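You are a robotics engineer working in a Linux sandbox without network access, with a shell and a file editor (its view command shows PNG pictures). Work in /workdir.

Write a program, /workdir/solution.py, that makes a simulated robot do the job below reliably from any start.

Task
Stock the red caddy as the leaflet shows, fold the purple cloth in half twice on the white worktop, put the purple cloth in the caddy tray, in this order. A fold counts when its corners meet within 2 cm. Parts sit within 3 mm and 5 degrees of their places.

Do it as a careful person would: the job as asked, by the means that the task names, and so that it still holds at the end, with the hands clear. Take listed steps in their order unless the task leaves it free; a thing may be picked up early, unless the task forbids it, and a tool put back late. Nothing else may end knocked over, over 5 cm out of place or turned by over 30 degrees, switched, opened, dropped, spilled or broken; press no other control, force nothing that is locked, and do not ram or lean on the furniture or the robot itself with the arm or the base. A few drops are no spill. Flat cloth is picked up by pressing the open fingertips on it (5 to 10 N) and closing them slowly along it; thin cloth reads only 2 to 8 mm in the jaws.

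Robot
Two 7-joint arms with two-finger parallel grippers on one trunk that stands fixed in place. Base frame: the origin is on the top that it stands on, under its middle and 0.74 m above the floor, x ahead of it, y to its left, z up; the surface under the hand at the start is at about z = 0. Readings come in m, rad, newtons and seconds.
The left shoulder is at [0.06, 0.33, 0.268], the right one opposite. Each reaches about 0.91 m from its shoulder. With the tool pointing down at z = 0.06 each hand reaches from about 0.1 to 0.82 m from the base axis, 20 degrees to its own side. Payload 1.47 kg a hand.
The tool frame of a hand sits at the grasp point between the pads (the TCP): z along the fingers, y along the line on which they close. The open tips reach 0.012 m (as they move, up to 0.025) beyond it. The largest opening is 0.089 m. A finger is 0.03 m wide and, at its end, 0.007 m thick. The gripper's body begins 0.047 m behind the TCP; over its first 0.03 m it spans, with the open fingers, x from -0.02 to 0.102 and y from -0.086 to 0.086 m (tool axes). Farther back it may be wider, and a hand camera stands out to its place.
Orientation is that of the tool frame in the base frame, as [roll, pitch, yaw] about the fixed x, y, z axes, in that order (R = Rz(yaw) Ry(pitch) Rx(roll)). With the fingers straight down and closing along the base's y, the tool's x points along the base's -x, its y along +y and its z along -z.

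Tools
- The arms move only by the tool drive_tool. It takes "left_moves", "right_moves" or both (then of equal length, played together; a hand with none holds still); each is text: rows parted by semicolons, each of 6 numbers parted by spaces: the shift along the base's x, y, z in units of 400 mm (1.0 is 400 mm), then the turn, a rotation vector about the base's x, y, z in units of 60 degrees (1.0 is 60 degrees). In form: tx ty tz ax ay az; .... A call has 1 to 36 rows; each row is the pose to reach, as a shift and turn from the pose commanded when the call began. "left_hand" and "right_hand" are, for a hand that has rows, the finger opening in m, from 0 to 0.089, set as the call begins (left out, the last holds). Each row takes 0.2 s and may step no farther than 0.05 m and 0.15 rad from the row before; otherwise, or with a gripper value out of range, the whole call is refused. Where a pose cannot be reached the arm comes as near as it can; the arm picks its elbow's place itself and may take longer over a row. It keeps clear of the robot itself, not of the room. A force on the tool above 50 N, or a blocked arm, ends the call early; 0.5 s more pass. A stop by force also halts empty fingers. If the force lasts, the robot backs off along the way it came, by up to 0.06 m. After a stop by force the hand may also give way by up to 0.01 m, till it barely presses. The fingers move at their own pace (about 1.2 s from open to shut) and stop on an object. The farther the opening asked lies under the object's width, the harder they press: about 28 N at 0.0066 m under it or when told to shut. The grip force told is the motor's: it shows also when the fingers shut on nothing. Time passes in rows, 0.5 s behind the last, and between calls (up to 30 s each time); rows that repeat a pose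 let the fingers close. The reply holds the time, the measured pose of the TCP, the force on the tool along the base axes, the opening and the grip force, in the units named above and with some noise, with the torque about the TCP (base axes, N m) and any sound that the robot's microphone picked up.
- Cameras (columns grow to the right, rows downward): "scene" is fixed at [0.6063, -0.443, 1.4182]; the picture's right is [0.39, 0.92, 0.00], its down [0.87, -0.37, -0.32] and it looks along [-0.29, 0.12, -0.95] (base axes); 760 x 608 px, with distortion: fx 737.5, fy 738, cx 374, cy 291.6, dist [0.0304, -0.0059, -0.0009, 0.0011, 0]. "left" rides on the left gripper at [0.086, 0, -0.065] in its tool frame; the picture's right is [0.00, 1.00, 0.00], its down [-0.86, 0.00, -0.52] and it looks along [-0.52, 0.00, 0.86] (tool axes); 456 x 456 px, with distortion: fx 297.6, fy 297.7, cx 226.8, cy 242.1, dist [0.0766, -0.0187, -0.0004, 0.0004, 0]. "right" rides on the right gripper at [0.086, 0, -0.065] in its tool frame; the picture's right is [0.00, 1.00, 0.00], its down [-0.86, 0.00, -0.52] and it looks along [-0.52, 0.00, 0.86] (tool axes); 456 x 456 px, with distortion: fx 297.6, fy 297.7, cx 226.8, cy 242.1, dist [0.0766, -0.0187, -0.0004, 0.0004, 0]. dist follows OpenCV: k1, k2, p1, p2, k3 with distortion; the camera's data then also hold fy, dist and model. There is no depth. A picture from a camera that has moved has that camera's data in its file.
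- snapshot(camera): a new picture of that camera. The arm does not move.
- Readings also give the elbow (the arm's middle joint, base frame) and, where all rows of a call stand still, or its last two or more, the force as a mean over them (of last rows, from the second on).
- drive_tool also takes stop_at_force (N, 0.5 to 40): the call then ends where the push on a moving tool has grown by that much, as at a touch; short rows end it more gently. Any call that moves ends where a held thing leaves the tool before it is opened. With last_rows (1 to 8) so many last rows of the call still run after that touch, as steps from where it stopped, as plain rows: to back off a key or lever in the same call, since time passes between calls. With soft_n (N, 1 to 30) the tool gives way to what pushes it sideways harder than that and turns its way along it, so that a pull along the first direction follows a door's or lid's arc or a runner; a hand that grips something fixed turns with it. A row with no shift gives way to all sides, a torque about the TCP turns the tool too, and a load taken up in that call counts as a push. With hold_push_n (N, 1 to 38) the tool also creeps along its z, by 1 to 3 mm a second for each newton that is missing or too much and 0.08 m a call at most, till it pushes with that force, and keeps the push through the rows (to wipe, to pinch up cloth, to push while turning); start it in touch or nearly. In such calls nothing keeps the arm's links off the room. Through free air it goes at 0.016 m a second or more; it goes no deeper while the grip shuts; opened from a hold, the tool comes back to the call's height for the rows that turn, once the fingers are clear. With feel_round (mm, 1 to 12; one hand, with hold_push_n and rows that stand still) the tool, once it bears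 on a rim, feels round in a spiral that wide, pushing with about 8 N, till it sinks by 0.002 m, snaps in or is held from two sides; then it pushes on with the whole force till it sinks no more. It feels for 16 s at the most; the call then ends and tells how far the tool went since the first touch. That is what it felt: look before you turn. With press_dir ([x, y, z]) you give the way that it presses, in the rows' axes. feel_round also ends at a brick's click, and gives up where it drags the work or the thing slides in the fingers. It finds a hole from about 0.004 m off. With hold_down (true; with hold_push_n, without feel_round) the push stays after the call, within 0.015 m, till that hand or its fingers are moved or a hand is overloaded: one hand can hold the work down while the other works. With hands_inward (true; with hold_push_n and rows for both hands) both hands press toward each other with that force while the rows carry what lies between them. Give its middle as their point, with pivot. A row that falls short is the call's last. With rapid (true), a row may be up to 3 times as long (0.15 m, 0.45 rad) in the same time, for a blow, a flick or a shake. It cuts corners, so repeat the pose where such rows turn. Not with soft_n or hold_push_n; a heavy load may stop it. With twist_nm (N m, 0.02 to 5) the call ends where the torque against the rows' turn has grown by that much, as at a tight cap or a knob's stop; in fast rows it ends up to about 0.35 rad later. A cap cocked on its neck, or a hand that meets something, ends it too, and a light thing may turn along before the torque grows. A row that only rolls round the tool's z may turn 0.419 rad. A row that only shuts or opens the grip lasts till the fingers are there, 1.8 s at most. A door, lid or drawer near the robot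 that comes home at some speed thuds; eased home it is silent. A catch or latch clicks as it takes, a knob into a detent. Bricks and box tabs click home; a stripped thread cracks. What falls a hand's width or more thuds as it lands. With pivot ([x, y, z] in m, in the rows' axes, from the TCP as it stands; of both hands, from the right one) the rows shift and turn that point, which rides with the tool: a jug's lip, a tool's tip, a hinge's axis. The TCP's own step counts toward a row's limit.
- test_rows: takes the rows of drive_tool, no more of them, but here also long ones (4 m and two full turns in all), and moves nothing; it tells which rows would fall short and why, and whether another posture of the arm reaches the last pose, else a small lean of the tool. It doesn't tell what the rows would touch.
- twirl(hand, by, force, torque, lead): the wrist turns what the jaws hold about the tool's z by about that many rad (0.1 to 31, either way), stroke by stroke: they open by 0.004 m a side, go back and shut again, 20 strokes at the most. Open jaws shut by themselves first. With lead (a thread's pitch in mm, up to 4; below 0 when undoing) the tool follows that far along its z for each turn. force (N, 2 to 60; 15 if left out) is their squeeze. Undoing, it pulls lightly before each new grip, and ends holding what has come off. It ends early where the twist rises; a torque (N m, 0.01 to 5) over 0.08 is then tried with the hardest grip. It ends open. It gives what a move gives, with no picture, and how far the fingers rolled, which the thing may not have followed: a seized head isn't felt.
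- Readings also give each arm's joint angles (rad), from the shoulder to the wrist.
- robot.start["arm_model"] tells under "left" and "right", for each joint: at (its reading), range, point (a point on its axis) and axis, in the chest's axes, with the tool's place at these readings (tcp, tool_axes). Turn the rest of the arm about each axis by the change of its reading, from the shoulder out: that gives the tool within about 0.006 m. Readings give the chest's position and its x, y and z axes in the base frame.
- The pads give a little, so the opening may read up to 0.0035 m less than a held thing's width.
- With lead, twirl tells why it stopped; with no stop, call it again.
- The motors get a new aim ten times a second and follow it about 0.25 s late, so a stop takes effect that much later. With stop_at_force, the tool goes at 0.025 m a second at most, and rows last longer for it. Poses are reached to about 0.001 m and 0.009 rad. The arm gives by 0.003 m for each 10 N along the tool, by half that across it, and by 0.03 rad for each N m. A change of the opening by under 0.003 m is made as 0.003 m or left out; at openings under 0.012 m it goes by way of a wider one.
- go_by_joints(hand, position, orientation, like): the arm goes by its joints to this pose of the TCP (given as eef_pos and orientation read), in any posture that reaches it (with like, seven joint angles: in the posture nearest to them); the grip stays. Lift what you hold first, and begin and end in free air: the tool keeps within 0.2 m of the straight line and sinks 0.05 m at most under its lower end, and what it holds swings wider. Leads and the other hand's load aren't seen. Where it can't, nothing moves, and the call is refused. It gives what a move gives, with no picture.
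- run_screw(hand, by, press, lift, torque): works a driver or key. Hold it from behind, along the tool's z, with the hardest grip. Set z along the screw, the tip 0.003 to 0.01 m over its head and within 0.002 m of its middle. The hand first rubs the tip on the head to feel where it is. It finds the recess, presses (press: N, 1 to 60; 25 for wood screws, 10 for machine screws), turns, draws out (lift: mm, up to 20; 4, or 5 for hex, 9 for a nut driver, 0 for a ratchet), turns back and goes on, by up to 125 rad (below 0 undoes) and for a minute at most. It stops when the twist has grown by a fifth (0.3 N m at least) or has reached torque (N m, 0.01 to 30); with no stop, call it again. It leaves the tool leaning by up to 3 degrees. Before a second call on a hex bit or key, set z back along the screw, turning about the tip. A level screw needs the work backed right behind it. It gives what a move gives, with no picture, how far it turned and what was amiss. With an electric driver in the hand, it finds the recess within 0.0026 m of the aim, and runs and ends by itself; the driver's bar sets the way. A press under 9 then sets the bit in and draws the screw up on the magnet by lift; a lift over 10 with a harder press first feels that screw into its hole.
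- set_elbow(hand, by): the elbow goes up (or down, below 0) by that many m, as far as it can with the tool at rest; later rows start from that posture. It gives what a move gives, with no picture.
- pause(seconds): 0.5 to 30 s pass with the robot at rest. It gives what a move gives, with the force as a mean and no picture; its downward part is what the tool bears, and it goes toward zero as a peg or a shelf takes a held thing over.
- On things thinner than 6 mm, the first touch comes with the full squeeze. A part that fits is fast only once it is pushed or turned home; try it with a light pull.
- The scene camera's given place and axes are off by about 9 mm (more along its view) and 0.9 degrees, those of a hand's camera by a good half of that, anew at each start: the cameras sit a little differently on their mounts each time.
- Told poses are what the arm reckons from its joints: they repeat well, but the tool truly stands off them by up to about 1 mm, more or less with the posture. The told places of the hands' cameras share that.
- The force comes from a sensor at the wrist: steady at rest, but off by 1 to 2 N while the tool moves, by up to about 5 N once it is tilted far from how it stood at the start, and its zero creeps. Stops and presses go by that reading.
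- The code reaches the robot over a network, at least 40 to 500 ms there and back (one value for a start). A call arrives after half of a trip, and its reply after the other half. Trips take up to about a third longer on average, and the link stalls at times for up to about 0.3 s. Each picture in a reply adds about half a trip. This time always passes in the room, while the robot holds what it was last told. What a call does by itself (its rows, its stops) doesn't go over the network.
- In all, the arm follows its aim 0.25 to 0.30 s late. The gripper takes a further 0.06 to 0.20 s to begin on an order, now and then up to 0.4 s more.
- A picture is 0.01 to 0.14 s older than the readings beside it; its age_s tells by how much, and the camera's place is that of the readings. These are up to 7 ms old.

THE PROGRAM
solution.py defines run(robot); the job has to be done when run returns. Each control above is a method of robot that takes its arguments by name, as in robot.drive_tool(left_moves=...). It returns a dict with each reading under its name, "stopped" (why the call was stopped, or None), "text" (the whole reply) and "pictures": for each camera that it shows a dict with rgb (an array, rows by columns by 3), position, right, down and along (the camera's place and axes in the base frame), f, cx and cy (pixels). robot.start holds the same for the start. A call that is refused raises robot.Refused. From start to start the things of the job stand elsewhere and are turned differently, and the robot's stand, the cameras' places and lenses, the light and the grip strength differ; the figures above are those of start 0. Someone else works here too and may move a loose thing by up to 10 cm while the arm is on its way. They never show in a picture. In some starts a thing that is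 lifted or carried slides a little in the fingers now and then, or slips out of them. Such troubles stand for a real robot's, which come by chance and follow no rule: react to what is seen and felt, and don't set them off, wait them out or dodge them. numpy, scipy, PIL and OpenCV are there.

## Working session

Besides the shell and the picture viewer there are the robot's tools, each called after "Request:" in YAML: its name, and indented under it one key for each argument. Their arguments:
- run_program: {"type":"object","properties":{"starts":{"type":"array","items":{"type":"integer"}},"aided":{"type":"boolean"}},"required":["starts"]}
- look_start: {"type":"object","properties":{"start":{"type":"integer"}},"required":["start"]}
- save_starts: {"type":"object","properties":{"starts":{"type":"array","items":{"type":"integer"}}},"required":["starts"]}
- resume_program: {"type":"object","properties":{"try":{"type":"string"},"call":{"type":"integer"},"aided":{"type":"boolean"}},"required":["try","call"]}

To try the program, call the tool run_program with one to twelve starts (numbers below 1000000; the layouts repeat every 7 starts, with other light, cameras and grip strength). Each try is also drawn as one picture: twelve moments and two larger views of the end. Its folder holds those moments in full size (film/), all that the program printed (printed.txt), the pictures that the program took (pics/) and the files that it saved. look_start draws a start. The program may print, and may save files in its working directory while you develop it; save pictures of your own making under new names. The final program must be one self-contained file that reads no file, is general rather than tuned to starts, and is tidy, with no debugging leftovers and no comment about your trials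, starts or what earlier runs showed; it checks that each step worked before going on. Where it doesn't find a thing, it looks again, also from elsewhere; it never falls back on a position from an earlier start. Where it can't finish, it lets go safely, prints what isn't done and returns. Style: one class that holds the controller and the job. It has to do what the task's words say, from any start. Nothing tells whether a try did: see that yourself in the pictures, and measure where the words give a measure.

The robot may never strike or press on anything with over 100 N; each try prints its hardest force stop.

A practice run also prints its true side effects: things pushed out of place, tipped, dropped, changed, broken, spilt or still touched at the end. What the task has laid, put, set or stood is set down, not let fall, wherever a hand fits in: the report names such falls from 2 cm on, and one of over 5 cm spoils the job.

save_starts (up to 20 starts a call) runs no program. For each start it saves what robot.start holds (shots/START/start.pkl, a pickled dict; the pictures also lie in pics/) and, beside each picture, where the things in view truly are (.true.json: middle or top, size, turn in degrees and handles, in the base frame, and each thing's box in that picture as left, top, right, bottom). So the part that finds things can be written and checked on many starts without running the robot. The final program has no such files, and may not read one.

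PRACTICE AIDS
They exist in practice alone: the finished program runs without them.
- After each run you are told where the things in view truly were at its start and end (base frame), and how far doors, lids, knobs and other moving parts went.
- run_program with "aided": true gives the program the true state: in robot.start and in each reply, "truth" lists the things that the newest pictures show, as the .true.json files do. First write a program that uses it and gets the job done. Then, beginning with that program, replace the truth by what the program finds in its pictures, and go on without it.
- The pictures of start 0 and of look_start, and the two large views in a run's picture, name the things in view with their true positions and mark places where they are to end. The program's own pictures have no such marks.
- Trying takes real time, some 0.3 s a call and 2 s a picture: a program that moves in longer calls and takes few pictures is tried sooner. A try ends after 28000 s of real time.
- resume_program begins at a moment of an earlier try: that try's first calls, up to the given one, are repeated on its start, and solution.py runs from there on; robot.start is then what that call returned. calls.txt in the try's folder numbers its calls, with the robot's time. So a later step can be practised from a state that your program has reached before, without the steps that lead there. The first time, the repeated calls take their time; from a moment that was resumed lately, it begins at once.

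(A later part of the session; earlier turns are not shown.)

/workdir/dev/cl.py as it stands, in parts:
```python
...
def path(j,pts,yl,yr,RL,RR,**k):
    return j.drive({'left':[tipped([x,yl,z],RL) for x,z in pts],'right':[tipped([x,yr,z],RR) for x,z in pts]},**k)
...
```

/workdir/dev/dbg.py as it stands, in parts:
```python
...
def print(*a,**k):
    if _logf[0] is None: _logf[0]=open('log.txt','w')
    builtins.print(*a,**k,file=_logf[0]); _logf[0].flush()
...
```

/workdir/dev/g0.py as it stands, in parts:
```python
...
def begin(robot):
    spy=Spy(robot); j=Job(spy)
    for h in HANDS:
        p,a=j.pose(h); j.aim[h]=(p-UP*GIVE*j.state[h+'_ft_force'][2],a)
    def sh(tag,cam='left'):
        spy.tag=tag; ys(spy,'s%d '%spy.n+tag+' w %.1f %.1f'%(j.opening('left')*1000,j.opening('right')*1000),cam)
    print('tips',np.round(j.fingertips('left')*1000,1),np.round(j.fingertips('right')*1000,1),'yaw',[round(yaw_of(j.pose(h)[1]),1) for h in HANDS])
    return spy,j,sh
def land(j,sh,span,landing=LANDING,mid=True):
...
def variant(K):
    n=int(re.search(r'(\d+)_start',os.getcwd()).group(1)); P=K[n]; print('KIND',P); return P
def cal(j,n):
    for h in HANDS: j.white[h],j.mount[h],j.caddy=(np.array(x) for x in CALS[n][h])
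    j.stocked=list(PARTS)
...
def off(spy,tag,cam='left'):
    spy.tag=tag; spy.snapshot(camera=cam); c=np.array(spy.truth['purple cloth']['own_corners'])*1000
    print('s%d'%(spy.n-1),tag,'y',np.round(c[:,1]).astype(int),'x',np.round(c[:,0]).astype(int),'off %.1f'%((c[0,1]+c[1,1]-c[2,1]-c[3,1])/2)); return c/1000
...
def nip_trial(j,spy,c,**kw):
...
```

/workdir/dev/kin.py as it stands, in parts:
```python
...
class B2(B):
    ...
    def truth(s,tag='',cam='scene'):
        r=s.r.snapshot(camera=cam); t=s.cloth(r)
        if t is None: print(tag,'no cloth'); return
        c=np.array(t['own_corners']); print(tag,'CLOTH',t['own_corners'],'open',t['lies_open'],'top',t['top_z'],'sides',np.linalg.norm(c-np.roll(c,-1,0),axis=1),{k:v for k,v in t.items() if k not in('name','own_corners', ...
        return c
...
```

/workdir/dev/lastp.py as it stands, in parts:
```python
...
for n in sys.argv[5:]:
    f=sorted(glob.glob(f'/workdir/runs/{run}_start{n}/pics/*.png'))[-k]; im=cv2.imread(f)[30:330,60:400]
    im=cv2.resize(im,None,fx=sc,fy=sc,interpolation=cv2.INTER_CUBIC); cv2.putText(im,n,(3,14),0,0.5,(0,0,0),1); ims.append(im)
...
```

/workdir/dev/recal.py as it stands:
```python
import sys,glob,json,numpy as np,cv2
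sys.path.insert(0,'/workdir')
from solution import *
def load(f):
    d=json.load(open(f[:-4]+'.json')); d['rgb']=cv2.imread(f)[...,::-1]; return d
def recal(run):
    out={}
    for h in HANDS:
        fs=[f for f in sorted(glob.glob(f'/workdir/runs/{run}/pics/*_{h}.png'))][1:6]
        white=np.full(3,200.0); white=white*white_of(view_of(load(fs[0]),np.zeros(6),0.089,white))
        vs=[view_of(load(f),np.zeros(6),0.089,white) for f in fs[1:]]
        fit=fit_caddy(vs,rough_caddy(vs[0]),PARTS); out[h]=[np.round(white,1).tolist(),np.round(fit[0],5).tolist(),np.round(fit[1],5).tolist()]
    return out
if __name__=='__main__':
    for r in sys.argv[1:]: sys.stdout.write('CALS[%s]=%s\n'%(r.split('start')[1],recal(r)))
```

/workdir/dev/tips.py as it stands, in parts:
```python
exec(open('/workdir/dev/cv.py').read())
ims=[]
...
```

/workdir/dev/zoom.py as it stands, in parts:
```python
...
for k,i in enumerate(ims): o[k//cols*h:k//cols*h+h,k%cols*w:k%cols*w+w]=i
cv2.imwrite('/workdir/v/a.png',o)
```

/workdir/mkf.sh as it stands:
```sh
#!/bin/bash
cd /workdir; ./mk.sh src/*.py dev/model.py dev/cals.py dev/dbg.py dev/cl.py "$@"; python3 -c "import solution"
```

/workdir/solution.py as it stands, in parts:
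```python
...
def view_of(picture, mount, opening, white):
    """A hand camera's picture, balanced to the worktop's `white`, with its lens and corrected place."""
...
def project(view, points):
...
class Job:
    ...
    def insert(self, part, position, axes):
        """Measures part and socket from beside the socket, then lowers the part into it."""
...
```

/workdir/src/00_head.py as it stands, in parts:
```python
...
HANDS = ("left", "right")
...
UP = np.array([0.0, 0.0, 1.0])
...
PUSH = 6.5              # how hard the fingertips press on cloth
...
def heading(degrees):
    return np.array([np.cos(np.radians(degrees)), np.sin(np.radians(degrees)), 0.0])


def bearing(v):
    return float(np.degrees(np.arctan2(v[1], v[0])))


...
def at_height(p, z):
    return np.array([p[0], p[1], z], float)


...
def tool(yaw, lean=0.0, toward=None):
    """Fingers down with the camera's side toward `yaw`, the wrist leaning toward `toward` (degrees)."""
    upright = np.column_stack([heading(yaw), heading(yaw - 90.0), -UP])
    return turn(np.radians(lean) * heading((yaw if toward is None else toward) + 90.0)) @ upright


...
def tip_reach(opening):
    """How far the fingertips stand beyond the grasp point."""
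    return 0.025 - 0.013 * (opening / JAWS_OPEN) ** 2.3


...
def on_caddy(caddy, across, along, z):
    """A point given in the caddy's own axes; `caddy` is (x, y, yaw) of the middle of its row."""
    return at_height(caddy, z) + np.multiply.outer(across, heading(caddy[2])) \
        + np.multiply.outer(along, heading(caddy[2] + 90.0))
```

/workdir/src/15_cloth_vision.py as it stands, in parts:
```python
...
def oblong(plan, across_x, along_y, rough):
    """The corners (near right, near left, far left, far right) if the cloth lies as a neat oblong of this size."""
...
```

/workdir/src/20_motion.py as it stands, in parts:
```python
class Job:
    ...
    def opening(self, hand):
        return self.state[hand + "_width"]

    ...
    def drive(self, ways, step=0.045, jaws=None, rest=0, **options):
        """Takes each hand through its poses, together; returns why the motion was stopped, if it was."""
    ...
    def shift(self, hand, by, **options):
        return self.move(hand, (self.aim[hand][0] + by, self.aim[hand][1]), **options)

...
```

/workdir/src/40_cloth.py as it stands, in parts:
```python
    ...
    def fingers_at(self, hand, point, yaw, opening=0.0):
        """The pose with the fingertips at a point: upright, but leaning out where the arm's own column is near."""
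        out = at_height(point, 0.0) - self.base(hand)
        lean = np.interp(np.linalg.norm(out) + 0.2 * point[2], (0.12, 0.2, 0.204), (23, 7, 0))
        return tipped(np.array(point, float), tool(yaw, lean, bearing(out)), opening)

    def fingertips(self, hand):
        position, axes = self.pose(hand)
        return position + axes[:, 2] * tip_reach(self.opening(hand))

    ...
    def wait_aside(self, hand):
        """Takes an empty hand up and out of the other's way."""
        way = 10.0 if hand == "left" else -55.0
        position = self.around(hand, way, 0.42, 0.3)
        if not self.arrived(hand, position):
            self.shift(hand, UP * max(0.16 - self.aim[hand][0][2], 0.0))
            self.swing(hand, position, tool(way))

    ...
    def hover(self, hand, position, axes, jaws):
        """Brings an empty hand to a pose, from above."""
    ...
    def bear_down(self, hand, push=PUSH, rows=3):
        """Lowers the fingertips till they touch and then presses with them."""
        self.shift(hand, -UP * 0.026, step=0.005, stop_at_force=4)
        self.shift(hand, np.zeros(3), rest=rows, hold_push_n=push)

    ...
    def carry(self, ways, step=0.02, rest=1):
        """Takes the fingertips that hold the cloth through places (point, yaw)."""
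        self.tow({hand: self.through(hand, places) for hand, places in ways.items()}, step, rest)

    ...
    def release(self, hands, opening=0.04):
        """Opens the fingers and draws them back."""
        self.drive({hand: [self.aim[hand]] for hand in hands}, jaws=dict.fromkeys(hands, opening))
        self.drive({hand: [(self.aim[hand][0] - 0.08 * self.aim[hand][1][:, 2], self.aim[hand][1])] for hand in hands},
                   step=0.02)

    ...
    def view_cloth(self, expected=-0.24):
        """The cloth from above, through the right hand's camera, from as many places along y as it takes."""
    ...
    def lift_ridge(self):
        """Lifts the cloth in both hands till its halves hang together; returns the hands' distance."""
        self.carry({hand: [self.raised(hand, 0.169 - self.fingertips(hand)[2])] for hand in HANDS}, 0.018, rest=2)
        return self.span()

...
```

```bash
cd /workdir && for r in runs/098* runs/099* runs/101* runs/102*; do echo "== $r"; cut -c1-150 $r/log.txt | head -30; done; for r in 093 094 095 096; do for d in runs/${r}_*; do echo "$d $(grep -h KIND $d/log.txt | cut -c1-90) $(grep -h 'F2 end' $d/log.txt|cut -c1-90) $(tail -1 $d/log.txt)"; done; done
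```

```text
== runs/098_start163
tips [ 384.4 -234.3    4.6] [ 254.2 -231.1    3.1] yaw [-0.8, 179.2]
s0 pressed w 39.7 41.6 y [-394  -83  -80 -388] x [393 397 398 394] z [1 6 9 2] max 314
s1 first w 2.9 2.6 y [-383  -99  -96 -376] x [392 401 403 394] z [ 1  7 10  3] max 287
s2 shut w 4.5 3.5 y [-375 -112 -109 -366] x [389 402 404 391] z [ 1  7 10  2] max 267
s3 30 w 4.5 3.5 y [-369 -116 -112 -359] x [389 400 402 391] z [ 1  8 10  2] max 257
s4 hang w 4.5 3.5 y [-236 -232 -228 -236] x [380 394 396 387] z [16 32 35 34] max 26
s5 turned w 4.5 3.5 y [-362 -357 -353 -363] x [378 391 392 389] z [ 9 26 27 31] max 25
s6 landed w 4.5 3.5 y [-320 -302 -296 -304] x [375 385 388 383] z [6 1 1 7] max 28
s7 END w 21.8 21.8 y [-320 -302 -296 -304] x [375 385 387 383] z [6 1 1 7] max 27
== runs/099_start163
KIND {'w2': 0.058, 'dy': -0.0015}
tips [ 384.4 -234.3    4.6] [ 254.2 -231.1    3.1] yaw [-0.8, 179.2]
s0 first w 2.9 3.2 y [-383 -101  -97 -377] x [390 400 402 392] z [ 1  7 10  2] max 286
s1 open w 57.9 57.9 y [-385  -88  -84 -379] x [390 396 397 392] z [ 1  6 10  2] max 301
s2 pressed w 58.2 58.2 y [-389  -87  -84 -382] x [389 396 397 390] z [ 1  6 10  2] max 305
tips [ 384.9 -236.4    4.9] [ 254.3 -231.9    2.9]
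s3 shut w 12.2 3.5 y [-373 -112 -108 -367] x [379 393 393 381] z [ 1  7 11  2] max 266
s4 hang w 12.2 3.5 y [-243 -234 -233 -240] x [370 381 387 383] z [19 36 38 36] max 27
real 130.33321261405945
== runs/101_start163
tips [ 384.4 -234.3    4.6] [ 254.2 -231.1    3.1] yaw [-0.8, 179.2]
s0 free y [-394  -83  -80 -388] x [393 397 398 394] off -4.5
s1 (0.004, 0) y [-395  -83  -79 -389] x [393 398 399 395] off -5.0
s2 (0.004, 0) y [-396  -82  -78 -390] x [394 398 400 395] off -5.0
s3 (-0.012, 0) y [-395  -83  -79 -388] x [393 398 399 394] off -5.5
s4 (-0.012, 0) y [-393  -85  -82 -387] x [382 388 389 384] off -4.5
s5 (0.004, 0) y [-393  -85  -81 -387] x [382 388 389 383] off -5.0
s6 (0.004, 0) y [-394  -84  -80 -388] x [382 388 389 383] off -5.0
s7 (0.006, 0) y [-395  -83  -79 -389] x [382 389 390 384] off -5.0
s8 (0, 0.01) y [-393  -78  -75 -387] x [381 392 393 382] off -4.5
s9 (0, -0.02) y [-400  -86  -82 -394] x [389 389 390 391] off -5.0
s10 up y [-400  -86  -83 -394] x [390 389 390 391] off -4.5
== runs/102_start163
tips [ 384.4 -234.3    4.6] [ 254.2 -231.1    3.1] yaw [-0.8, 179.2]
s0 free y [-394  -83  -80 -388] x [393 397 398 394] off -4.5
s1 T dy:-0.003 w 4.8 4.5 moved [ 9 17 17  9] off -4.5 x 395 th -0.7
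s3 T first:1,w:0.032,dy:-0.002 w 5.8 3.8 moved [ 9 12 12  8] off -5.5 x 398 th -2.8
s5 T push:3 w 4.8 7.7 moved [10 13 13 10] off -5.0 x 400 th -3.6
s7 T ease:0.019 w 4.8 3.5 moved [14 14 13 18] off -4.5 x 391 th -2.7
s9 T roll:2 w 4.5 3.5 moved [14 17 22 16] off -7.0 x 391 th -1.9
s11 T roll:-2 w 4.5 3.5 moved [13 14 19 13] off -5.5 x 396 th -2.4
s13 T inset:-0.01 w 3.8 3.5 moved [14 19 19 13] off -3.0 x 391 th -4.0
s15 T push:13 w 3.5 3.8 moved [10 23 23  9] off -3.0 x 392 th -5.3
s17 T s:0.5 w 3.5 2.6 moved [ 1 27 32  1] off -2.5 x 387 th -7.0
s19 T first:10,w:0.032,dy:-0.002 w 0.0 2.9 moved [7 4 3 5] off 0.0 x 388 th -7.3
s21 T dy:0.003 w 3.5 2.6 moved [11 18 17 11] off 0.0 x 384 th -12.1
s23 T  w 3.8 1.9 moved [13 17 18 18] off -0.0 x 383 th -13.0
runs/093_start1005 KIND {} F2 end y [-320 -306 -301 -305] x [379 363 386 385] z [3 1 1 4] max 24 real 923
runs/093_start1012 KIND {'last': 'p'}  real 1103
runs/093_start1019 KIND {'mode': 'p', 'w': 0.046} F2 end y [-320 -314 -294 -307] x [360 360 372 366] z [5 1 1 8] max 29 real 1076
runs/093_start1026 KIND {'ss': (13, 78, 142)} F2 end y [-318 -314 -272 -314] x [391 387 403 386] z [5 1 1 6] max 48 real 1035
runs/093_start1033 KIND {'ss': (13, 78, 142), 'mode': 'p', 'w': 0.046}  real 1110
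runs/093_start1040 KIND {'ss': (13, 45, 77, 110, 142), 'w': 0.034} F2 end y [-321 -318 -297 -305] x [375 369 385 383] z [7 1 1 8] max 27 real 1059
runs/093_start1047 KIND {'dy': 0.003} F2 end y [-334 -310 -300 -324] x [393 359 370 401] z [1 1 1 2] max 44 real 1074
runs/093_start1054 KIND {'dy': -0.005}  real 1121
runs/093_start1061 KIND {'kind': 'arch', 'lift': 0.06, 'mode': 'p', 'w': 0.046, 'dy': -0.003} F2 end y [-295 -276 -271 -279] x [405 404 409 405] z [6 1 1 6] max 25 real 1067
runs/093_start1068 KIND {'kind': 'arch', 'lift': 0.08, 'mode': 'p', 'w': 0.046, 'dy': -0.004}  real 1177
runs/093_start1075 KIND {'kind': 'arch', 'lift': 0.09, 'w': 0.06, 'z': 0.012, 'dy': -0.004} F2 end y [-277 -260 -257 -272] x [383 365 372 385] z [1 1 1 3] max 25 real 925
runs/093_start1082 KIND {'mode': 'p', 'w': 0.046, 'dy': 0.003}  real 1103
runs/094_start1089 KIND {} F2 end y [-321 -317 -308 -316] x [388 383 388 389] z [6 1 1 8] max 14 real 776
runs/094_start1096 KIND {'w': 0.046} F2 end y [-290 -247 -242 -305] x [321 308 374 393] z [1 1 1 1] max 103 real 837
runs/094_start1103 KIND {'s': 0.75} F2 end y [-319 -274 -282 -316] x [351 298 382 384] z [1 1 1 1] max 96 real 904
runs/094_start1110 KIND {'s': 0.75, 'w': 0.046} F2 end y [-319 -315 -309 -304] x [378 380 383 386] z [10  1  1 11] max 17 real 828
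runs/094_start1117 KIND {'w': 0.052} F2 end y [-318 -317 -295 -300] x [391 368 384 399] z [1 1 1 2] max 35 real 721
runs/094_start1124 KIND {'s': 0.3} F2 end y [-320 -317 -310 -315] x [389 383 389 391] z [6 1 1 9] max 11 real 783
runs/094_start1131 KIND {'pre': 0.008, 's': 0.0} F2 end y [-319 -316 -308 -317] x [388 381 386 388] z [8 1 1 9] max 13 real 883
runs/094_start1138 KIND {'pre': 0.008} F2 end y [-322 -318 -309 -319] x [388 379 383 388] z [ 8  1  1 10] max 16 real 890
runs/094_start1145 KIND {'dy': -0.002} F2 end y [-318 -317 -309 -311] x [389 382 387 393] z [8 1 1 9] max 15 real 783
runs/094_start1152 KIND {'kind': 'scoop', 'tilt': 6, 'w': 0.04, 's': 0.25} F2 end y [-314 -330 -285 -302] x [327 321 385 412] z [1 6 9 1] max 95 real 834
runs/094_start1159 KIND {'kind': 'scoop', 'tilt': 12, 'w': 0.036, 's': 0.25} F2 end y [-341 -328 -310 -337] x [368 370 385 370] z [1 1 1 4] max 35 real 763
runs/094_start1166 KIND {'kind': 'scoop', 'tilt': 8, 'w': 0.05, 's': 0.25} F2 end y [-318 -271 -279 -319] x [342 277 385 389] z [ 1  1 11  1] max 122 real 728
runs/095_start1173 KIND {} F2 end y [-322 -318 -312 -320] x [376 369 375 374] z [5 1 2 7] max 10 real 992
runs/095_start1180 KIND {'w2': 0.036} F2 end y [-321 -312 -304 -319] x [378 383 391 375] z [11  1  4 12] max 23 real 917
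runs/095_start1187 KIND {'w2': 0.044} F2 end y [-321 -317 -304 -318] x [377 370 379 376] z [6 1 1 8] max 18 real 939
runs/095_start1194 KIND {'w2': 0.048} F2 end y [-305 -302 -294 -306] x [389 385 389 387] z [8 1 1 9] max 15 real 1022
runs/095_start1201 KIND {'hands2': ['left']}  real 1101
runs/095_start1208 KIND {'s2': 0.3} F2 end y [-351 -298 -314 -316] x [295 314 364 371] z [1 1 1 1] max 84 real 866
runs/095_start1215 KIND {'w': 0.038} F2 end y [-325 -318 -309 -315] x [371 347 374 378] z [8 1 2 8] max 32 real 978
runs/095_start1222 KIND {'w': 0.036, 's': 0.0, 'w2': 0.042} F2 end y [-343 -325 -292 -308] x [322 318 374 367] z [ 1  1 13  2] max 74 real 888
runs/095_start1229 KIND {'s': 0.0} F2 end y [-326 -320 -309 -319] x [375 370 376 376] z [6 1 1 7] max 18 real 1047
runs/095_start1236 KIND {'w': 0.038, 's': 0.0, 'w2': 0.036} F2 end y [-326 -232 -266 -316] x [279 286 379 375] z [4 1 1 1] max 122 real 1098
runs/095_start1243 KIND {'w': 0.038, 's': 0.0, 'w2': 0.044} F2 end y [-354 -328 -312 -304] x [313 306 364 387] z [1 1 2 1] max 89 real 1056
runs/095_start1250 KIND {'w': 0.034, 's': 0.0, 'w2': 0.04, 'dy': -0.001}  real 515
runs/096_start1257 KIND {'w2': 0.052}  real 1110
runs/096_start1264 KIND {'w2': 0.056} F2 end y [-305 -303 -299 -300] x [388 369 374 389] z [1 1 1 3] max 20 real 1072
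runs/096_start1271 KIND {'w2': 0.06} F2 end y [-306 -301 -293 -305] x [374 378 385 373] z [6 1 1 8] max 18 real 1021
runs/096_start1278 KIND {'w2': 0.064}  real 1101
runs/096_start1285 KIND {'w2': 0.07}  real 1116
runs/096_start1292 KIND {'w2': 0.056, 'dy2': -0.002} F2 end y [-303 -303 -294 -300] x [393 383 390 393] z [3 1 1 5] max 11 real 1073
runs/096_start1299 KIND {'w2': 0.06, 'dy2': -0.002} F2 end y [-306 -303 -283 -304] x [382 375 389 383] z [5 1 1 7] max 24 real 1040
runs/096_start1306 KIND {'w2': 0.064, 'dy2': -0.002} F2 end y [-306 -292 -284 -289] x [377 377 383 384] z [5 1 1 8] max 23 real 1021
runs/096_start1313 KIND {'w2': 0.052, 'dy2': -0.002}  real 1102
runs/096_start1320 KIND {'w2': 0.056, 's': 0.0}  real 1101
runs/096_start1327 KIND {'w2': 0.06, 'w': 0.036, 's': 0.0}  real 1132
runs/096_start1334 KIND {'w2': 0.056, 'quick': 1}  real 1115
```

```bash
cd /workdir; for d in runs/094_* runs/095_* runs/096_*; do echo "${d##*/} $(grep -h KIND $d/log.txt | cut -c6-50) | $(grep -h 'F2 strip' $d/log.txt | cut -c9-120| tr -s ' ') | $(grep -h -E 'F2 s[0-9]+ (first|shut)' $d/log.txt | head -1 | cut -d' ' -f3-13)"; done; grep -n "P=dict" dev/f9.py dev/f10.py dev/f8.py| cut -c1-250
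```

```text
094_start1089 {} |  y [-393. -82. -78. -388.] x [394 395 398 396] seen [-389.2 -76.1 -387.6 -73.5] | shut w 4.0 3.6 y [-394 -112 -109 -389] x [394
094_start1096 {'w': 0.046} |  y [-393. -79. -76. -388.] x [392 392 396 393] seen [-392.6 -76. -388. -76. ] | shut w 10.9 4.4 y [-393 -112 -109 -388] x [392
094_start1103 {'s': 0.75} |  y [-396. -84. -79. -391.] x [392 398 399 395] seen [-392.7 -76.4 -387.7 -74.6] | shut w 3.2 3.6 y [-404 -121 -117 -398] x [391
094_start1110 {'s': 0.75, 'w': 0.046} |  y [-393. -82. -78. -387.] x [393 397 399 396] seen [-391.7 -77.6 -386.8 -73.4] | shut w 4.3 4.3 y [-402 -124 -120 -394] x [388
094_start1117 {'w': 0.052} |  y [-395. -84. -81. -391.] x [393 397 400 395] seen [-391. -77.4 -386.6 -73.5] | shut w 8.4 9.7 y [-395 -126 -123 -391] x [396
094_start1124 {'s': 0.3} |  y [-394. -79. -74. -389.] x [394 389 392 396] seen [-390.9 -74.4 -386.4 -77.2] | shut w 5.2 3.6 y [-391 -105  -99 -387] x
094_start1131 {'pre': 0.008, 's': 0.0} |  y [-394. -81. -78. -391.] x [393 394 396 395] seen [-391.3 -76. -387. -76. ] | shut w 4.8 3.6 y [-392 -105 -102 -388] x [393
094_start1138 {'pre': 0.008} |  y [-395. -84. -80. -391.] x [391 398 398 394] seen [-391.6 -78.4 -388.1 -73.6] | shut w 5.2 3.6 y [-405 -121 -117 -401] x [390
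094_start1145 {'dy': -0.002} |  y [-393. -83. -78. -390.] x [394 399 401 395] seen [-391.3 -77.5 -387.3 -74.4] | shut w 7.2 4.0 y [-395 -113 -108 -392] x [394
094_start1152 {'kind': 'scoop', 'tilt': 6, 'w': 0.04, 's':  |  y [-391. -79. -76. -387.] x [377 370 371 376] seen [-389.3 -73.7 -387.7 -76.5] | shut w 2.0 4.0 y [-372  -85  -81 -367]
094_start1159 {'kind': 'scoop', 'tilt': 12, 'w': 0.036, 's' |  y [-393. -82. -78. -388.] x [374 375 376 376] seen [-389.6 -75. -386.5 -75. ] | shut w 1.9 4.1 y [-390  -85  -81 -385]
094_start1166 {'kind': 'scoop', 'tilt': 8, 'w': 0.05, 's':  |  y [-392. -82. -75. -389.] x [375 380 381 377] seen [-390.7 -75.6 -387.5 -73.6] | shut w 2.0 2.4 y [-389  -89  -83 -380]
095_start1173 {} |  y [-392. -81. -76. -388.] x [394 399 401 395] seen [-391.4 -78. -387.2 -74.4] | first w 4.7 3.9 y [-392 -106 -101 -388] x [393
095_start1180 {'w2': 0.036} |  y [-395. -82. -79. -390.] x [393 396 397 392] seen [-392.4 -77.5 -386.4 -75.6] | first w 2.2 3.7 y [-390 -107 -104 -378] x [395
095_start1187 {'w2': 0.044} |  y [-397. -83. -79. -390.] x [391 394 394 395] seen [-394.1 -77.9 -387.7 -75.3] | first w 5.1 3.5 y [-393 -108 -104 -386] x [392
095_start1194 {'w2': 0.048} |  y [-395. -84. -78. -389.] x [394 395 396 397] seen [-391.7 -75.7 -389.5 -73.8] | first w 2.7 3.5 y [-392 -109 -103 -386] x [395
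095_start1201 {'hands2': ['left']} |  y [-395. -84. -81. -390.] x [392 399 399 395] seen [-391.4 -78.2 -387.4 -73.4] | first w 2.8 3.5 y [-392 -109 -106 -387] x [391
095_start1208 {'s2': 0.3} |  y [-394. -83. -78. -387.] x [394 397 398 396] seen [-390.1 -76.1 -387.2 -72.4] | first w 2.9 2.9 y [-392 -107 -103 -385] x [387
095_start1215 {'w': 0.038} |  y [-394. -81. -79. -391.] x [393 395 398 394] seen [-391.4 -76.8 -387.2 -73.6] | first w 2.8 3.6 y [-391 -105 -103 -387] x [393
095_start1222 {'w': 0.036, 's': 0.0, 'w2': 0.042} |  y [-396. -85. -80. -391.] x [392 394 399 395] seen [-392.7 -78.8 -389.1 -75.5] | first w 3.2 3.7 y [-385 -100  -95 -379] x
095_start1229 {'s': 0.0} |  y [-393. -79. -78. -390.] x [393 392 396 394] seen [-390.7 -75. -386.2 -75. ] | first w 2.8 3.2 y [-381  -96  -94 -378]
095_start1236 {'w': 0.038, 's': 0.0, 'w2': 0.036} |  y [-395. -85. -80. -392.] x [392 399 401 393] seen [-393. -79.4 -389. -74.3] | first w 2.8 3.6 y [-386 -100  -95 -381] x
095_start1243 {'w': 0.038, 's': 0.0, 'w2': 0.044} |  y [-395. -82. -78. -390.] x [392 395 396 394] seen [-391.5 -76.6 -386.3 -75. ] | first w 2.9 4.8 y [-384  -97  -94 -378]
095_start1250 {'w': 0.034, 's': 0.0, 'w2': 0.04, 'dy': -0.0 |  | 
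096_start1257 {'w2': 0.052} |  y [-394. -83. -79. -391.] x [393 399 402 394] seen [-392. -77.7 -386.8 -74.6] | first w 4.3 3.6 y [-390 -106 -102 -387] x [394
096_start1264 {'w2': 0.056} |  y [-393. -80. -76. -388.] x [393 395 398 395] seen [-390.5 -76.7 -387.2 -73.8] | first w 5.3 3.6 y [-390 -104 -100 -384] x [393
096_start1271 {'w2': 0.06} |  y [-395. -84. -80. -389.] x [391 396 398 395] seen [-392.5 -77.1 -387.2 -74.4] | first w 3.1 2.8 y [-392 -110 -106 -386] x [390
096_start1278 {'w2': 0.064} |  y [-396. -84. -77. -389.] x [392 397 400 395] seen [-392.3 -75.5 -386.3 -73.2] | first w 2.4 4.4 y [-392 -106 -101 -385] x [393
096_start1285 {'w2': 0.07} |  y [-395. -83. -80. -391.] x [393 398 400 393] seen [-391.3 -77.8 -387.3 -74.5] | 
096_start1292 {'w2': 0.056, 'dy2': -0.002} |  y [-396. -86. -82. -390.] x [391 399 400 394] seen [-392.9 -80.3 -389.2 -74. ] | first w 2.7 3.6 y [-395 -111 -107 -389] x [389
096_start1299 {'w2': 0.06, 'dy2': -0.002} |  y [-393. -83. -80. -388.] x [393 400 403 395] seen [-391.4 -78. -386.4 -73.8] | first w 4.8 4.5 y [-391 -106 -103 -387] x [392
096_start1306 {'w2': 0.064, 'dy2': -0.002} |  y [-396. -84. -80. -388.] x [391 397 400 395] seen [-392.8 -77.4 -386.4 -74.9] | first w 6.3 3.6 y [-392 -106 -102 -384] x [392
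096_start1313 {'w2': 0.052, 'dy2': -0.002} |  y [-394. -85. -80. -390.] x [394 400 404 396] seen [-391. -79.6 -388.4 -73.7] | 
096_start1320 {'w2': 0.056, 's': 0.0} |  y [-393. -79. -76. -390.] x [393 391 394 394] seen [-391.3 -75. -387.4 -73.8] | first w 4.8 3.6 y [-383  -97  -94 -381]
096_start1327 {'w2': 0.06, 'w': 0.036, 's': 0.0} |  y [-394. -79. -75. -388.] x [393 390 391 395] seen [-391.4 -75. -388. -75. ] | first w 3.8 3.5 y [-381  -97  -93 -376]
096_start1334 {'w2': 0.056, 'quick': 1} |  y [-396. -83. -77. -390.] x [393 395 396 395] seen [-393.2 -76. -387.9 -76. ] | first w 3.2 3.5 y [-391 -106 -102 -385] x [394
dev/f9.py:8:    n=int(re.search(r'start(\d+)',os.getcwd()).group(1)); P=dict(kind='side',s=0.5,w=0.0415,dy=0.0,pre=0.0,push=PUSH); P.update(KINDS[(n-BASE)//7])
dev/f10.py:8:    n=int(re.search(r'start(\d+)',os.getcwd()).group(1)); P=dict(kind='side',s=0.3,w=0.0415,dy=0.0,pre=0.0,push=PUSH,w2=0.04,s2=0.0,hands2=HANDS); P.update(KINDS[(n-BASE)//7])
dev/f8.py:8:    n=int(re.search(r'start(\d+)',os.getcwd()).group(1)); P=dict(kind='walk',ss=(13,56,99,142),mode='h',last=None,w=0.04,z=0.006,dy=-0.001,dy0=0.0,lift=0.06,push=PUSH); P.update(KINDS[(n-BASE)//7])
```

```bash
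cd /workdir && ls runs | cut -d_ -f1 | uniq -c | tail -28 | tr '\n' ' '; echo; for d in runs/08[6-9]_* runs/09[0-2]_*; do echo "${d##*/} $(grep -h KIND $d/log.txt | cut -c6-60) | $(grep -h -E 'view \[\[' $d/log.txt | tail -3 | sed 's/.*gaps//' | tr -d '\n'| tr -s ' ' | cut -c1-80) $(grep -h 'F2 end' $d/log.txt|cut -c1-90)"; done
```

```text
      1 076       1 077       1 078       1 079       1 080       1 081      12 082       1 083       1 084       1 085       1 086      12 087      12 088      12 089      12 090       1 091       1 092      12 093      12 094      12 095      12 096      12 097       1 098       1 099       1 100       1 101       1 102      12 103 
086_start90  |  [ 63 83 250] [ 33 64 196] [ 61 84 271] 
087_start110 ('lay_out', 2, 'left') |  
087_start111 ('stretch', 3, 'right') |  [ 74 113 192] 
087_start112 ('fold_first', 2, 'left') |  
087_start113 ('fold_first', 1, 'right') |  [ 74 113 192] 
087_start114 ('lay_out', 1, 'right') |  [ 74 113 192] 
087_start115 ('stretch', 2, 'left') |  [ 74 113 192] 
087_start116 ('stow', 1, 'right') |  [ 74 113 192] 
087_start117 ('stow', 1, 'right') |  [ 74 113 192] 
087_start118 ('stow', 1, 'right') |  [ 74 113 192] 
087_start119 ('fold_second', 1, 'left') |  [ 74 113 192] 
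087_start120 ('fold_second', 2, 'right') |  [ 74 113 192] 
087_start121 None |  [ 74 113 192] 
088_start122 ('lay_out', 2, 'left') |  [ 96 170 336] [114 189 343] [133 177 328] 
088_start123 ('stretch', 3, 'right') |  [ 27 75 182] [ 33 81 238] [ 50 85 283] 
088_start124 ('fold_first', 2, 'left') |  [ 95 112 190] [131 136 261] [174 191 328] 
088_start125 ('fold_first', 1, 'right') |  [ 15 84 367] [ 15 58 339] [ 66 162 324] 
088_start126 ('fold_second', 1, 'left') |  [ 7 59 320] [ 16 58 312] [172 174 382] 
088_start127 ('fold_second', 2, 'right') |  [101 142 296] [115 198 312] [ 63 78 130] 
088_start128 ('stow', 1, 'right') |  [ 76 228 445] [246 248 399] [100 225 350] 
088_start129 ('stow', 1, 'right') |  [ 67 136 303] [175 214 308] [188 195 312] 
088_start130 ('stretch', 2, 'left') |  [212 221 363] [130 174 384] [169 176 335] 
088_start131 None |  [115 164 274] [ 61 115 207] [ 28 183 361] 
088_start132 None |  [110 193 289] [106 187 334] [104 184 309] 
088_start133 None |  [ 71 132 250] [ 30 34 311] [ 30 36 290] 
089_start134 {'w': 0.045, 'dy': 0.001} |  [ 74 113 192] [ 94 158 273] [136 150 413] 
089_start135 {'w': 0.049, 'dy': 0.0025} |  [251 253 407] [ 5 5 313] [17 32 79] F2 end y [-320 -310 -288 -317] x [323 310 386 372] z [1 4 1 1] max 79
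089_start136 {'w': 0.052, 'dy': 0.0, 'lat': 0.05} |  [239 246 403] [ 4 6 313] [18 18 57] F2 end y [-314 -301 -298 -305] x [321 329 365 377] z [11  1 14  3] max 57
089_start137 {'w': 0.06, 'dy': -0.003, 'lat': 0.05} |  [243 243 398] [ 5 7 317] [ 8 9 30] F2 end y [-318 -296 -290 -302] x [380 385 390 387] z [4 1 1 7] max 30
089_start138 {'w': 0.07, 'dy': -0.002} |  [247 247 403] [ 4 7 317] [ 7 36 113] F2 end y [-353 -329 -301 -295] x [300 274 379 382] z [4 1 3 4] max 113
089_start139 {'w': 0.076, 'dy': -0.002, 'rw': 0.06} |  [240 241 399] [ 5 6 318] [ 13 29 100] F2 end y [-343 -318 -304 -294] x [302 288 377 385] z [1 2 2 1] max 100
089_start140 {'w': 0.076, 'dy': 0.0, 'lat': -0.05} |  [243 244 399] [ 5 8 314] [10 15 24] F2 end y [-302 -288 -279 -286] x [392 382 386 398] z [2 1 1 6] max 24
089_start141 {'w': 0.085, 'dy': 0.0} |  [240 242 397] [ 4 6 312] [ 7 8 29] F2 end y [-309 -289 -283 -292] x [374 382 387 384] z [5 1 1 7] max 29
089_start142 {'w': 0.085, 'dy': -0.003, 'rw': 0.06} |  [238 251 394] [ 2 4 315] [ 2 7 11] F2 end y [-290 -289 -284 -289] x [398 389 394 397] z [7 1 1 8] max 11
089_start143 {'w': 0.0415, 'dy': 0.0, 'lat': 0.08} |  [ 95 159 274] [247 249 401] [ 10 14 314] 
089_start144 {'w': 0.045, 'dy': 0.001, 'inset': 0.005} |  [240 243 399] [ 6 7 316] [ 7 9 45] F2 end y [-339 -306 -301 -313] x [364 381 388 382] z [1 1 2 3] max 45
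089_start145 {'w': 0.045, 'dy': 0.001, 'inset': 0.022} |  [ 5 7 315] [ 4 6 315] [ 5 6 315] 
090_start146 {'w': 0.089, 'dy': -0.001, 'rw': 0.06} |  [243 251 396] [ 2 4 312] [ 6 10 31] F2 end y [-306 -282 -277 -291] x [386 392 396 394] z [6 1 2 4] max 31
090_start147 {'w': 0.089, 'dy': -0.0025, 'rw': 0.06} |  [237 245 394] [ 5 6 320] [ 7 9 28] F2 end y [-307 -282 -279 -287] x [390 389 395 396] z [2 1 1 5] max 28
090_start148 {'w': 0.089, 'dy': -0.004, 'rw': 0.06} |  [242 249 399] [ 6 6 320] [ 4 9 14] F2 end y [-289 -284 -277 -285] x [398 391 397 398] z [ 8  1  1 10] max 14
090_start149 {'w': 0.089, 'dy': -0.0055, 'rw': 0.06} |  [235 239 397] [ 6 8 317] [13 17 42] F2 end y [-290 -301 -293 -271] x [398 372 382 401] z [6 1 1 2] max 42
090_start150 {'w': 0.089, 'dy': -0.007, 'rw': 0.06} |  [247 251 404] [ 5 5 315] [20 23 38] F2 end y [-289 -292 -271 -270] x [400 372 378 403] z [ 8  3 10  3] max 38
090_start151 {'w': 0.085, 'dy': -0.003, 'rw': 0.06} |  [243 252 406] [ 5 9 313] [ 6 9 26] F2 end y [-302 -281 -277 -285] x [392 393 397 398] z [6 1 1 8] max 26
090_start152 {'w': 0.085, 'dy': -0.0045, 'rw': 0.06} |  [247 250 406] [ 5 7 318] [ 6 9 27] F2 end y [-305 -282 -279 -289] x [388 390 395 395] z [3 2 1 6] max 27
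090_start153 {'w': 0.085, 'dy': -0.0015, 'rw': 0.06} |  [241 245 399] [ 5 7 321] [ 7 12 31] F2 end y [-308 -282 -278 -288] x [390 391 397 399] z [4 1 1 8] max 31
090_start154 {'w': 0.089, 'dy': -0.003, 'rw': 0.068} |  [248 250 404] [ 5 7 319] [10 10 18] F2 end y [-289 -287 -280 -279] x [401 388 395 403] z [7 1 1 8] max 18
090_start155 {'w': 0.089, 'dy': -0.003, 'rw': 0.052} |  [234 244 404] [ 6 6 321] [ 6 8 27] F2 end y [-306 -283 -279 -287] x [393 393 397 398] z [2 1 1 6] max 27
090_start156 {'w': 0.089, 'dy': -0.003, 'rw': 0.0415} |  [ 74 113 192] [ 98 159 275] [198 251 394] 
090_start157 {'w': 0.089, 'dy': -0.003, 'rw': 0.076, 'rdy': -0.002} |  [236 252 393] [ 3 6 314] [ 5 9 14] F2 end y [-286 -284 -279 -279] x [403 393 395 403] z [4 1 1 9] max 14
091_start147  |  
092_start147  |  
```

```bash
cd /workdir && cat > dev/rect.py <<'E'
import sys,glob,json,numpy as np,cv2
sys.path.insert(0,'/workdir'); sys.path.insert(0,'/workdir/dev')
from solution import *
from recal import load
# rect.py run k cols x0 x1 y0 y1 res starts
run,k,cols=sys.argv[1],int(sys.argv[2]),int(sys.argv[3]); x0,x1,y0,y1,res=map(float,sys.argv[4:9]); ims=[]
for n in sys.argv[9:]:
    f=sorted(glob.glob(f'/workdir/runs/{run}_start{n}/pics/*.png'))[-k]; d=load(f)
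    v=view_of(d,np.zeros(6),0.089,np.full(3,200.0))
    X,Y=np.meshgrid(np.arange(x1,x0,-res),np.arange(y1,y0,-res),indexing='ij'); P=np.stack([X,Y,X*0+0.004],-1)
    px=project(v,P).astype(np.float32); im=cv2.remap(cv2.GaussianBlur(np.ascontiguousarray(d['rgb'][...,::-1]),(0,0),0.6),px[...,0],px[...,1],cv2.INTER_CUBIC)
    g=im[...,2].astype(float); m=np.median(g[im[...,0]>im[...,1]*1.15]); im=np.uint8(np.clip((g/m-1)*380+128,0,255)); im=cv2.cvtColor(im,cv2.COLOR_GRAY2BGR)
    cv2.putText(im,n,(3,14),0,0.5,(0,0,255),1); ims.append(im)
h,w=ims[0].shape[:2]; o=np.zeros((h*((len(ims)-1)//cols+1),w*cols,3),np.uint8)
for k,i in enumerate(ims): o[k//cols*h:k//cols*h+h,k%cols*w:k%cols*w+w]=i
cv2.imwrite('/workdir/v/a.png',o)
E
python3 dev/rect.py 103 2 3 0.21 0.42 -0.34 -0.13 0.0005 172 177 174 171 173 181
```

```text
(no output)
```

View /workdir/v/a.png

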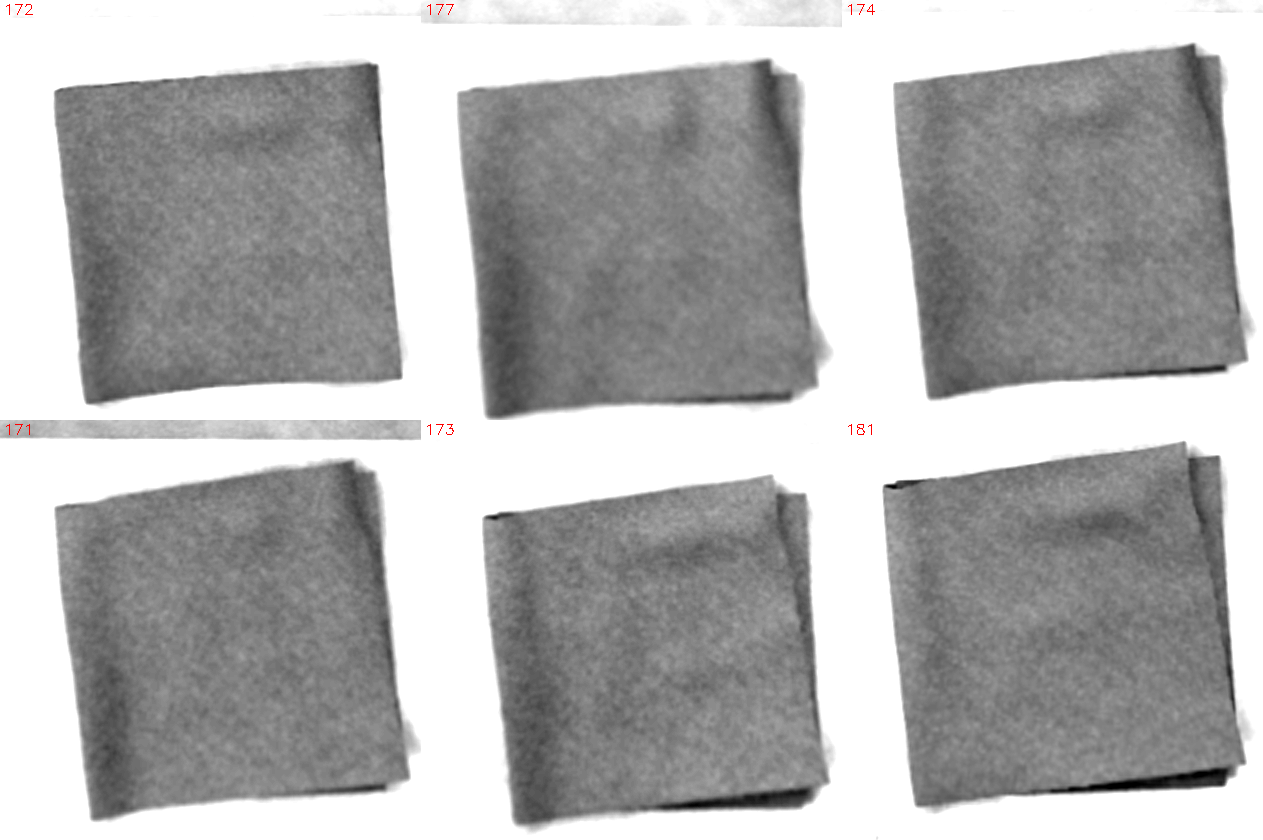

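```bash
cd /workdir && cat >> dev/g0.py <<'E'
def rel(spy,j,tag,cam='right'):
    spy.tag=tag; spy.snapshot(camera=cam); c=np.array(spy.truth['purple cloth']['own_corners'])*1000; d=np.round(c-c[2]).astype(int)
    print('s%d'%(spy.n-1),tag,'w %.1f'%(j.opening('right')*1000),'c2',np.round(c[2,:2]).astype(int),'dy',d[[0,1,3],1],'dx',d[[0,1,3],0],'max %.0f'%cdist(c,c).max()); return c/1000
def square(j):
    pl=j.view_cloth(-0.22); return oblong(pl,(0.1,0.25),(0.1,0.25),0.05)
def grab(j,spy,q,bite=0.025,w=0.04,s=0.0,push=PUSH,at=0.5,lean=0,steps=(0.75,0.5,0.3)):
    way=heading(bearing(q[2]-q[1])+90); edge=q[1]+at*(q[2]-q[1]); point=edge+(w/2-bite)*way; yaw=bearing(way)-90
    R=tool(yaw,lean,yaw+90) if lean else tool(yaw)
    j.hover('right',at_height(point,0.02+abs(lean)*0.0005)-R[:,2]*tip_reach(w),R,w); j.bear_down('right',push)
    last=w
    for k in ([x*w for x in steps] if s else [])+[0.0]:
        j.shift('right',-way*s*(last-max(k,0.007)),jaws=k,rest=0 if k else 4,hold_push_n=push); last=k
    return way,yaw
def mini(j,spy,back=0.0,**kw):
    q=square(j); print('--',kw,'crease',np.round(q[1:3,:2]*1000).astype(int).tolist())
    way,yaw=grab(j,spy,q,**kw); rel(spy,j,'shut')
    p=j.fingertips('right')
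    j.drive({'right':[j.fingers_at('right',at_height(p+way*a,z),yaw) for a,z in ((0.003,0.025),(0.018,0.02),(0.03,0.011))]},step=0.012,rest=2); rel(spy,j,'laid')
    j.release(['right'],0.035); c=rel(spy,j,'free')
    if c[2,1]>-0.27:
        m=at_height(c[2]+(-0.078,0.05,0),0.02); j.hover('right',*j.fingers_at('right',m,0),0.0); j.bear_down('right',3,1)
        j.shift('right',heading(-90)*0.05,step=0.012,hold_push_n=3); j.shift('right',UP*0.05); rel(spy,j,'back')
E
cat > dev/g1.py <<'E'
def run(robot):
    spy,j,sh=begin(robot); cal(j,163)
    j.drive({h:[(j.aim[h][0]+UP*0.012,j.aim[h][1])] for h in HANDS}); c=off(spy,'free')
    nip_trial(j,spy,c,dy=-0.003)
    span=j.lift_ridge(); sh('hang'); land(j,sh,span); j.wait_aside('left'); rel(spy,j,'folded')
    for kw in (dict(s=0.5),dict(s=0.5,bite=0.035,w=0.046),dict(s=0.75),dict()):
        mini(j,spy,**kw)
    print('real',time.time()-spy.t0)
E
./mkf.sh dev/g0.py dev/g1.py
```

```text
(no output)
```

Request:
resume_program:
  try: "097_start163"
  call: 226
  aided: true

```text
start 163: the program ran to its end; ended at 622 s after 107 calls; force stops 0; side effects: none; picture: runs/104_start163/film.png
truly, at the start (base frame, m): cleaner can middle [0.177, -0.435, 0.067], turned 121.0 degrees; dye can middle [0.081, -0.662, 0.067], turned 121.0 degrees; developer can middle [0.086, -0.477, 0.067], turned 155.0 degrees; pocket lamp middle [0.163, -0.543, 0.052], turned 89.0 degrees; marking crayon middle [0.228, -0.609, 0.043], turned 125.0 degrees; purple cloth middle [0.227, -0.266, 0.019], its own corners [[0.198, -0.319, 0.001], [0.143, -0.22, 0.001], [0.334, -0.243, 0.001], [0.223, -0.389, 0.002]], 28% lying open; white worktop top [0.044, -0.24, 0.0], turned 90.0 degrees; caddy tray top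 [0.255, 0.095, 0.004], turned 90.0 degrees; red caddy middle [0.217, 0.095, 0.021], turned 90.0 degrees; clipboard middle [-0.148, -0.73, 0.009], turned 94.0 degrees
truly, at the end (base frame, m): cleaner can middle [0.107, -0.003, 0.071], turned 159.0 degrees; dye can middle [0.108, 0.059, 0.071], turned -69.0 degrees; developer can middle [0.107, 0.156, 0.071], turned -52.0 degrees; pocket lamp middle [0.107, 0.108, 0.056], turned -124.0 degrees; marking crayon middle [0.108, 0.205, 0.047], turned 107.0 degrees; purple cloth middle [0.3, -0.237, 0.004], its own corners [[0.366, -0.324, 0.009], [0.366, -0.321, 0.001], [0.372, -0.31, 0.001], [0.37, -0.307, 0.009]], 26% lying open; white worktop top [0.044, -0.24, 0.0], turned 90.0 degrees; caddy tray top [0.255, 0.095, 0.004], turned 90.0 degrees; red caddy middle [0.217, 0.095, 0.021], turned 90.0 degrees
```

```bash
cd /workdir; cut -c1-170 runs/104*/log.txt
```

```text
tips [ 384.4 -234.3    4.6] [ 254.2 -231.1    3.1] yaw [-0.8, 179.2]
s0 free y [-394  -83  -80 -388] x [393 397 398 394] off -4.5
s1 T dy:-0.003 w 6.4 2.6 moved [10 16 16 11] off -4.5 x 395 th -0.7
s2 hang w 5.1 2.6 y [-243 -234 -233 -244] x [386 385 388 387] z [16 20 23 25] max 12
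s3 turned w 5.1 2.6 y [-366 -357 -354 -367] x [383 382 384 389] z [ 7 11 13 20] max 16
s4 landed w 5.1 2.6 y [-320 -317 -306 -311] x [384 379 383 388] z [6 1 1 8] max 15
s5 END w 22.1 22.4 y [-320 -318 -306 -312] x [387 381 385 390] z [6 1 1 8] max 15
s6 folded w 22.4 c2 [ 385 -306] dy [-14 -12  -6] dx [ 2 -4  5] max 15
-- {'s': 0.5} crease [[216, -177], [374, -156]]
s8 shut w 3.5 c2 [ 384 -309] dy [-14 -11  -6] dx [ 1 -3  5] max 15
s9 laid w 2.6 c2 [ 383 -292] dy [-13 -12  -2] dx [ 0 -4  3] max 15
s10 free w 35.2 c2 [ 383 -292] dy [-14 -12  -2] dx [ 0 -4  3] max 16
-- {'s': 0.5, 'bite': 0.035, 'w': 0.046} crease [[215, -160], [371, -136]]
s12 shut w 5.1 c2 [ 381 -293] dy [-14 -12  -2] dx [-2 -5  2] max 16
s13 laid w 3.2 c2 [ 366 -279] dy [-14 -11  -1] dx [-7 -6 -3] max 17
s14 free w 35.2 c2 [ 366 -279] dy [-14 -11  -2] dx [-6 -6 -2] max 17
-- {'s': 0.75} crease [[220, -126], [376, -124]]
s16 shut w 3.8 c2 [ 365 -283] dy [-13 -10   0] dx [-7 -6 -2] max 16
s17 laid w 3.8 c2 [ 366 -257] dy [-14 -11   1] dx [-6 -5 -2] max 17
s18 free w 34.9 c2 [ 366 -257] dy [-14 -11   0] dx [-6 -5 -2] max 17
s19 back w 0.0 c2 [ 367 -308] dy [-13 -10   1] dx [-6 -6 -2] max 16
-- {} crease [[221, -150], [379, -152]]
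s21 shut w 3.2 c2 [ 366 -293] dy [-14 -11   3] dx [-6 -6 -2] max 17
s22 laid w 3.2 c2 [ 372 -261] dy [-14 -11   3] dx [-6 -6 -3] max 17
s23 free w 35.2 c2 [ 371 -261] dy [-14 -11   3] dx [-5 -5 -2] max 17
s24 back w 0.0 c2 [ 372 -310] dy [-14 -11   3] dx [-6 -6 -2] max 17
real 268.340646982193
```

```bash
cd /workdir && cat >> dev/g0.py <<'E'
STOW=(((0.165, -0.17, 0.087), 10), ((0.145, -0.11, 0.092), 10), ((0.145, -0.04, 0.057), 0),((0.148, 0.03, 0.027), 0), ((0.148, 0.085, 0.011), 0))
def real_stow(j,spy,**kw):
    q=square(j); print('--',kw,'crease',np.round(q[1:3,:2]*1000).astype(int).tolist())
    grab(j,spy,q,**kw); rel(spy,j,'shut'); W=[(on_caddy(j.caddy,*p),j.caddy[2]+y) for p,y in STOW]
    j.carry({'right':W[:1]},step=0.012,rest=0); rel(spy,j,'up')
    j.carry({'right':W[1:]},step=0.012,rest=2); rel(spy,j,'laid')
    j.release(['right'],0.035); rel(spy,j,'FREE')
E
cat > dev/g1.py <<'E'
K={105:(-0.0045,dict()),106:(-0.0045,dict(s=0.5,lean=10)),107:(-0.0045,dict(bite=0.017,w=0.03,s=0.5)),108:(-0.0045,dict(bite=0.04,w=0.052,s=0.5,lean=6))}
def run(robot):
    dy,kw=variant(K); spy,j,sh=begin(robot); cal(j,163)
    j.drive({h:[(j.aim[h][0]+UP*0.012,j.aim[h][1])] for h in HANDS}); c=off(spy,'free')
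    nip_trial(j,spy,c,dy=dy)
    span=j.lift_ridge(); sh('hang'); land(j,lambda *a:0,span); j.wait_aside('left'); rel(spy,j,'folded')
    real_stow(j,spy,**kw)
    print('real',time.time()-spy.t0)
E
./mkf.sh dev/g0.py dev/g1.py
```

```text
(no output)
```

Request:
resume_program:
  try: "097_start163"
  call: 226
  aided: true

```text
start 163: the program ran to its end; ended at 534 s after 40 calls; force stops 0; side effects: none; picture: runs/105_start163/film.png
truly, at the start (base frame, m): cleaner can middle [0.177, -0.435, 0.067], turned 121.0 degrees; dye can middle [0.081, -0.662, 0.067], turned 121.0 degrees; developer can middle [0.086, -0.477, 0.067], turned 155.0 degrees; pocket lamp middle [0.163, -0.543, 0.052], turned 89.0 degrees; marking crayon middle [0.228, -0.609, 0.043], turned 125.0 degrees; purple cloth middle [0.227, -0.266, 0.019], its own corners [[0.198, -0.319, 0.001], [0.143, -0.22, 0.001], [0.334, -0.243, 0.001], [0.223, -0.389, 0.002]], 28% lying open; white worktop top [0.044, -0.24, 0.0], turned 90.0 degrees; caddy tray top [0.255, 0.095, 0.004], turned 90.0 degrees; red caddy middle [0.217, 0.095, 0.021], turned 90.0 degrees; clipboard middle [-0.148, -0.73, 0.009], turned 94.0 degrees
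truly, at the end (base frame, m): cleaner can middle [0.107, -0.003, 0.071], turned 159.0 degrees; dye can middle [0.108, 0.059, 0.071], turned -69.0 degrees; developer can middle [0.107, 0.156, 0.071], turned -52.0 degrees; pocket lamp middle [0.107, 0.108, 0.056], turned -124.0 degrees; marking crayon middle [0.108, 0.205, 0.047], turned 107.0 degrees; purple cloth middle [0.254, 0.113, 0.007], its own corners [[0.329, 0.033, 0.012], [0.322, 0.035, 0.005], [0.324, 0.041, 0.005], [0.329, 0.038, 0.013]], 26% lying open; white worktop top [0.044, -0.24, 0.0], turned 90.0 degrees; caddy tray top [0.255, 0.095, 0.004], turned 90.0 degrees; red caddy middle [0.217, 0.095, 0.021], turned 90.0 degrees
```

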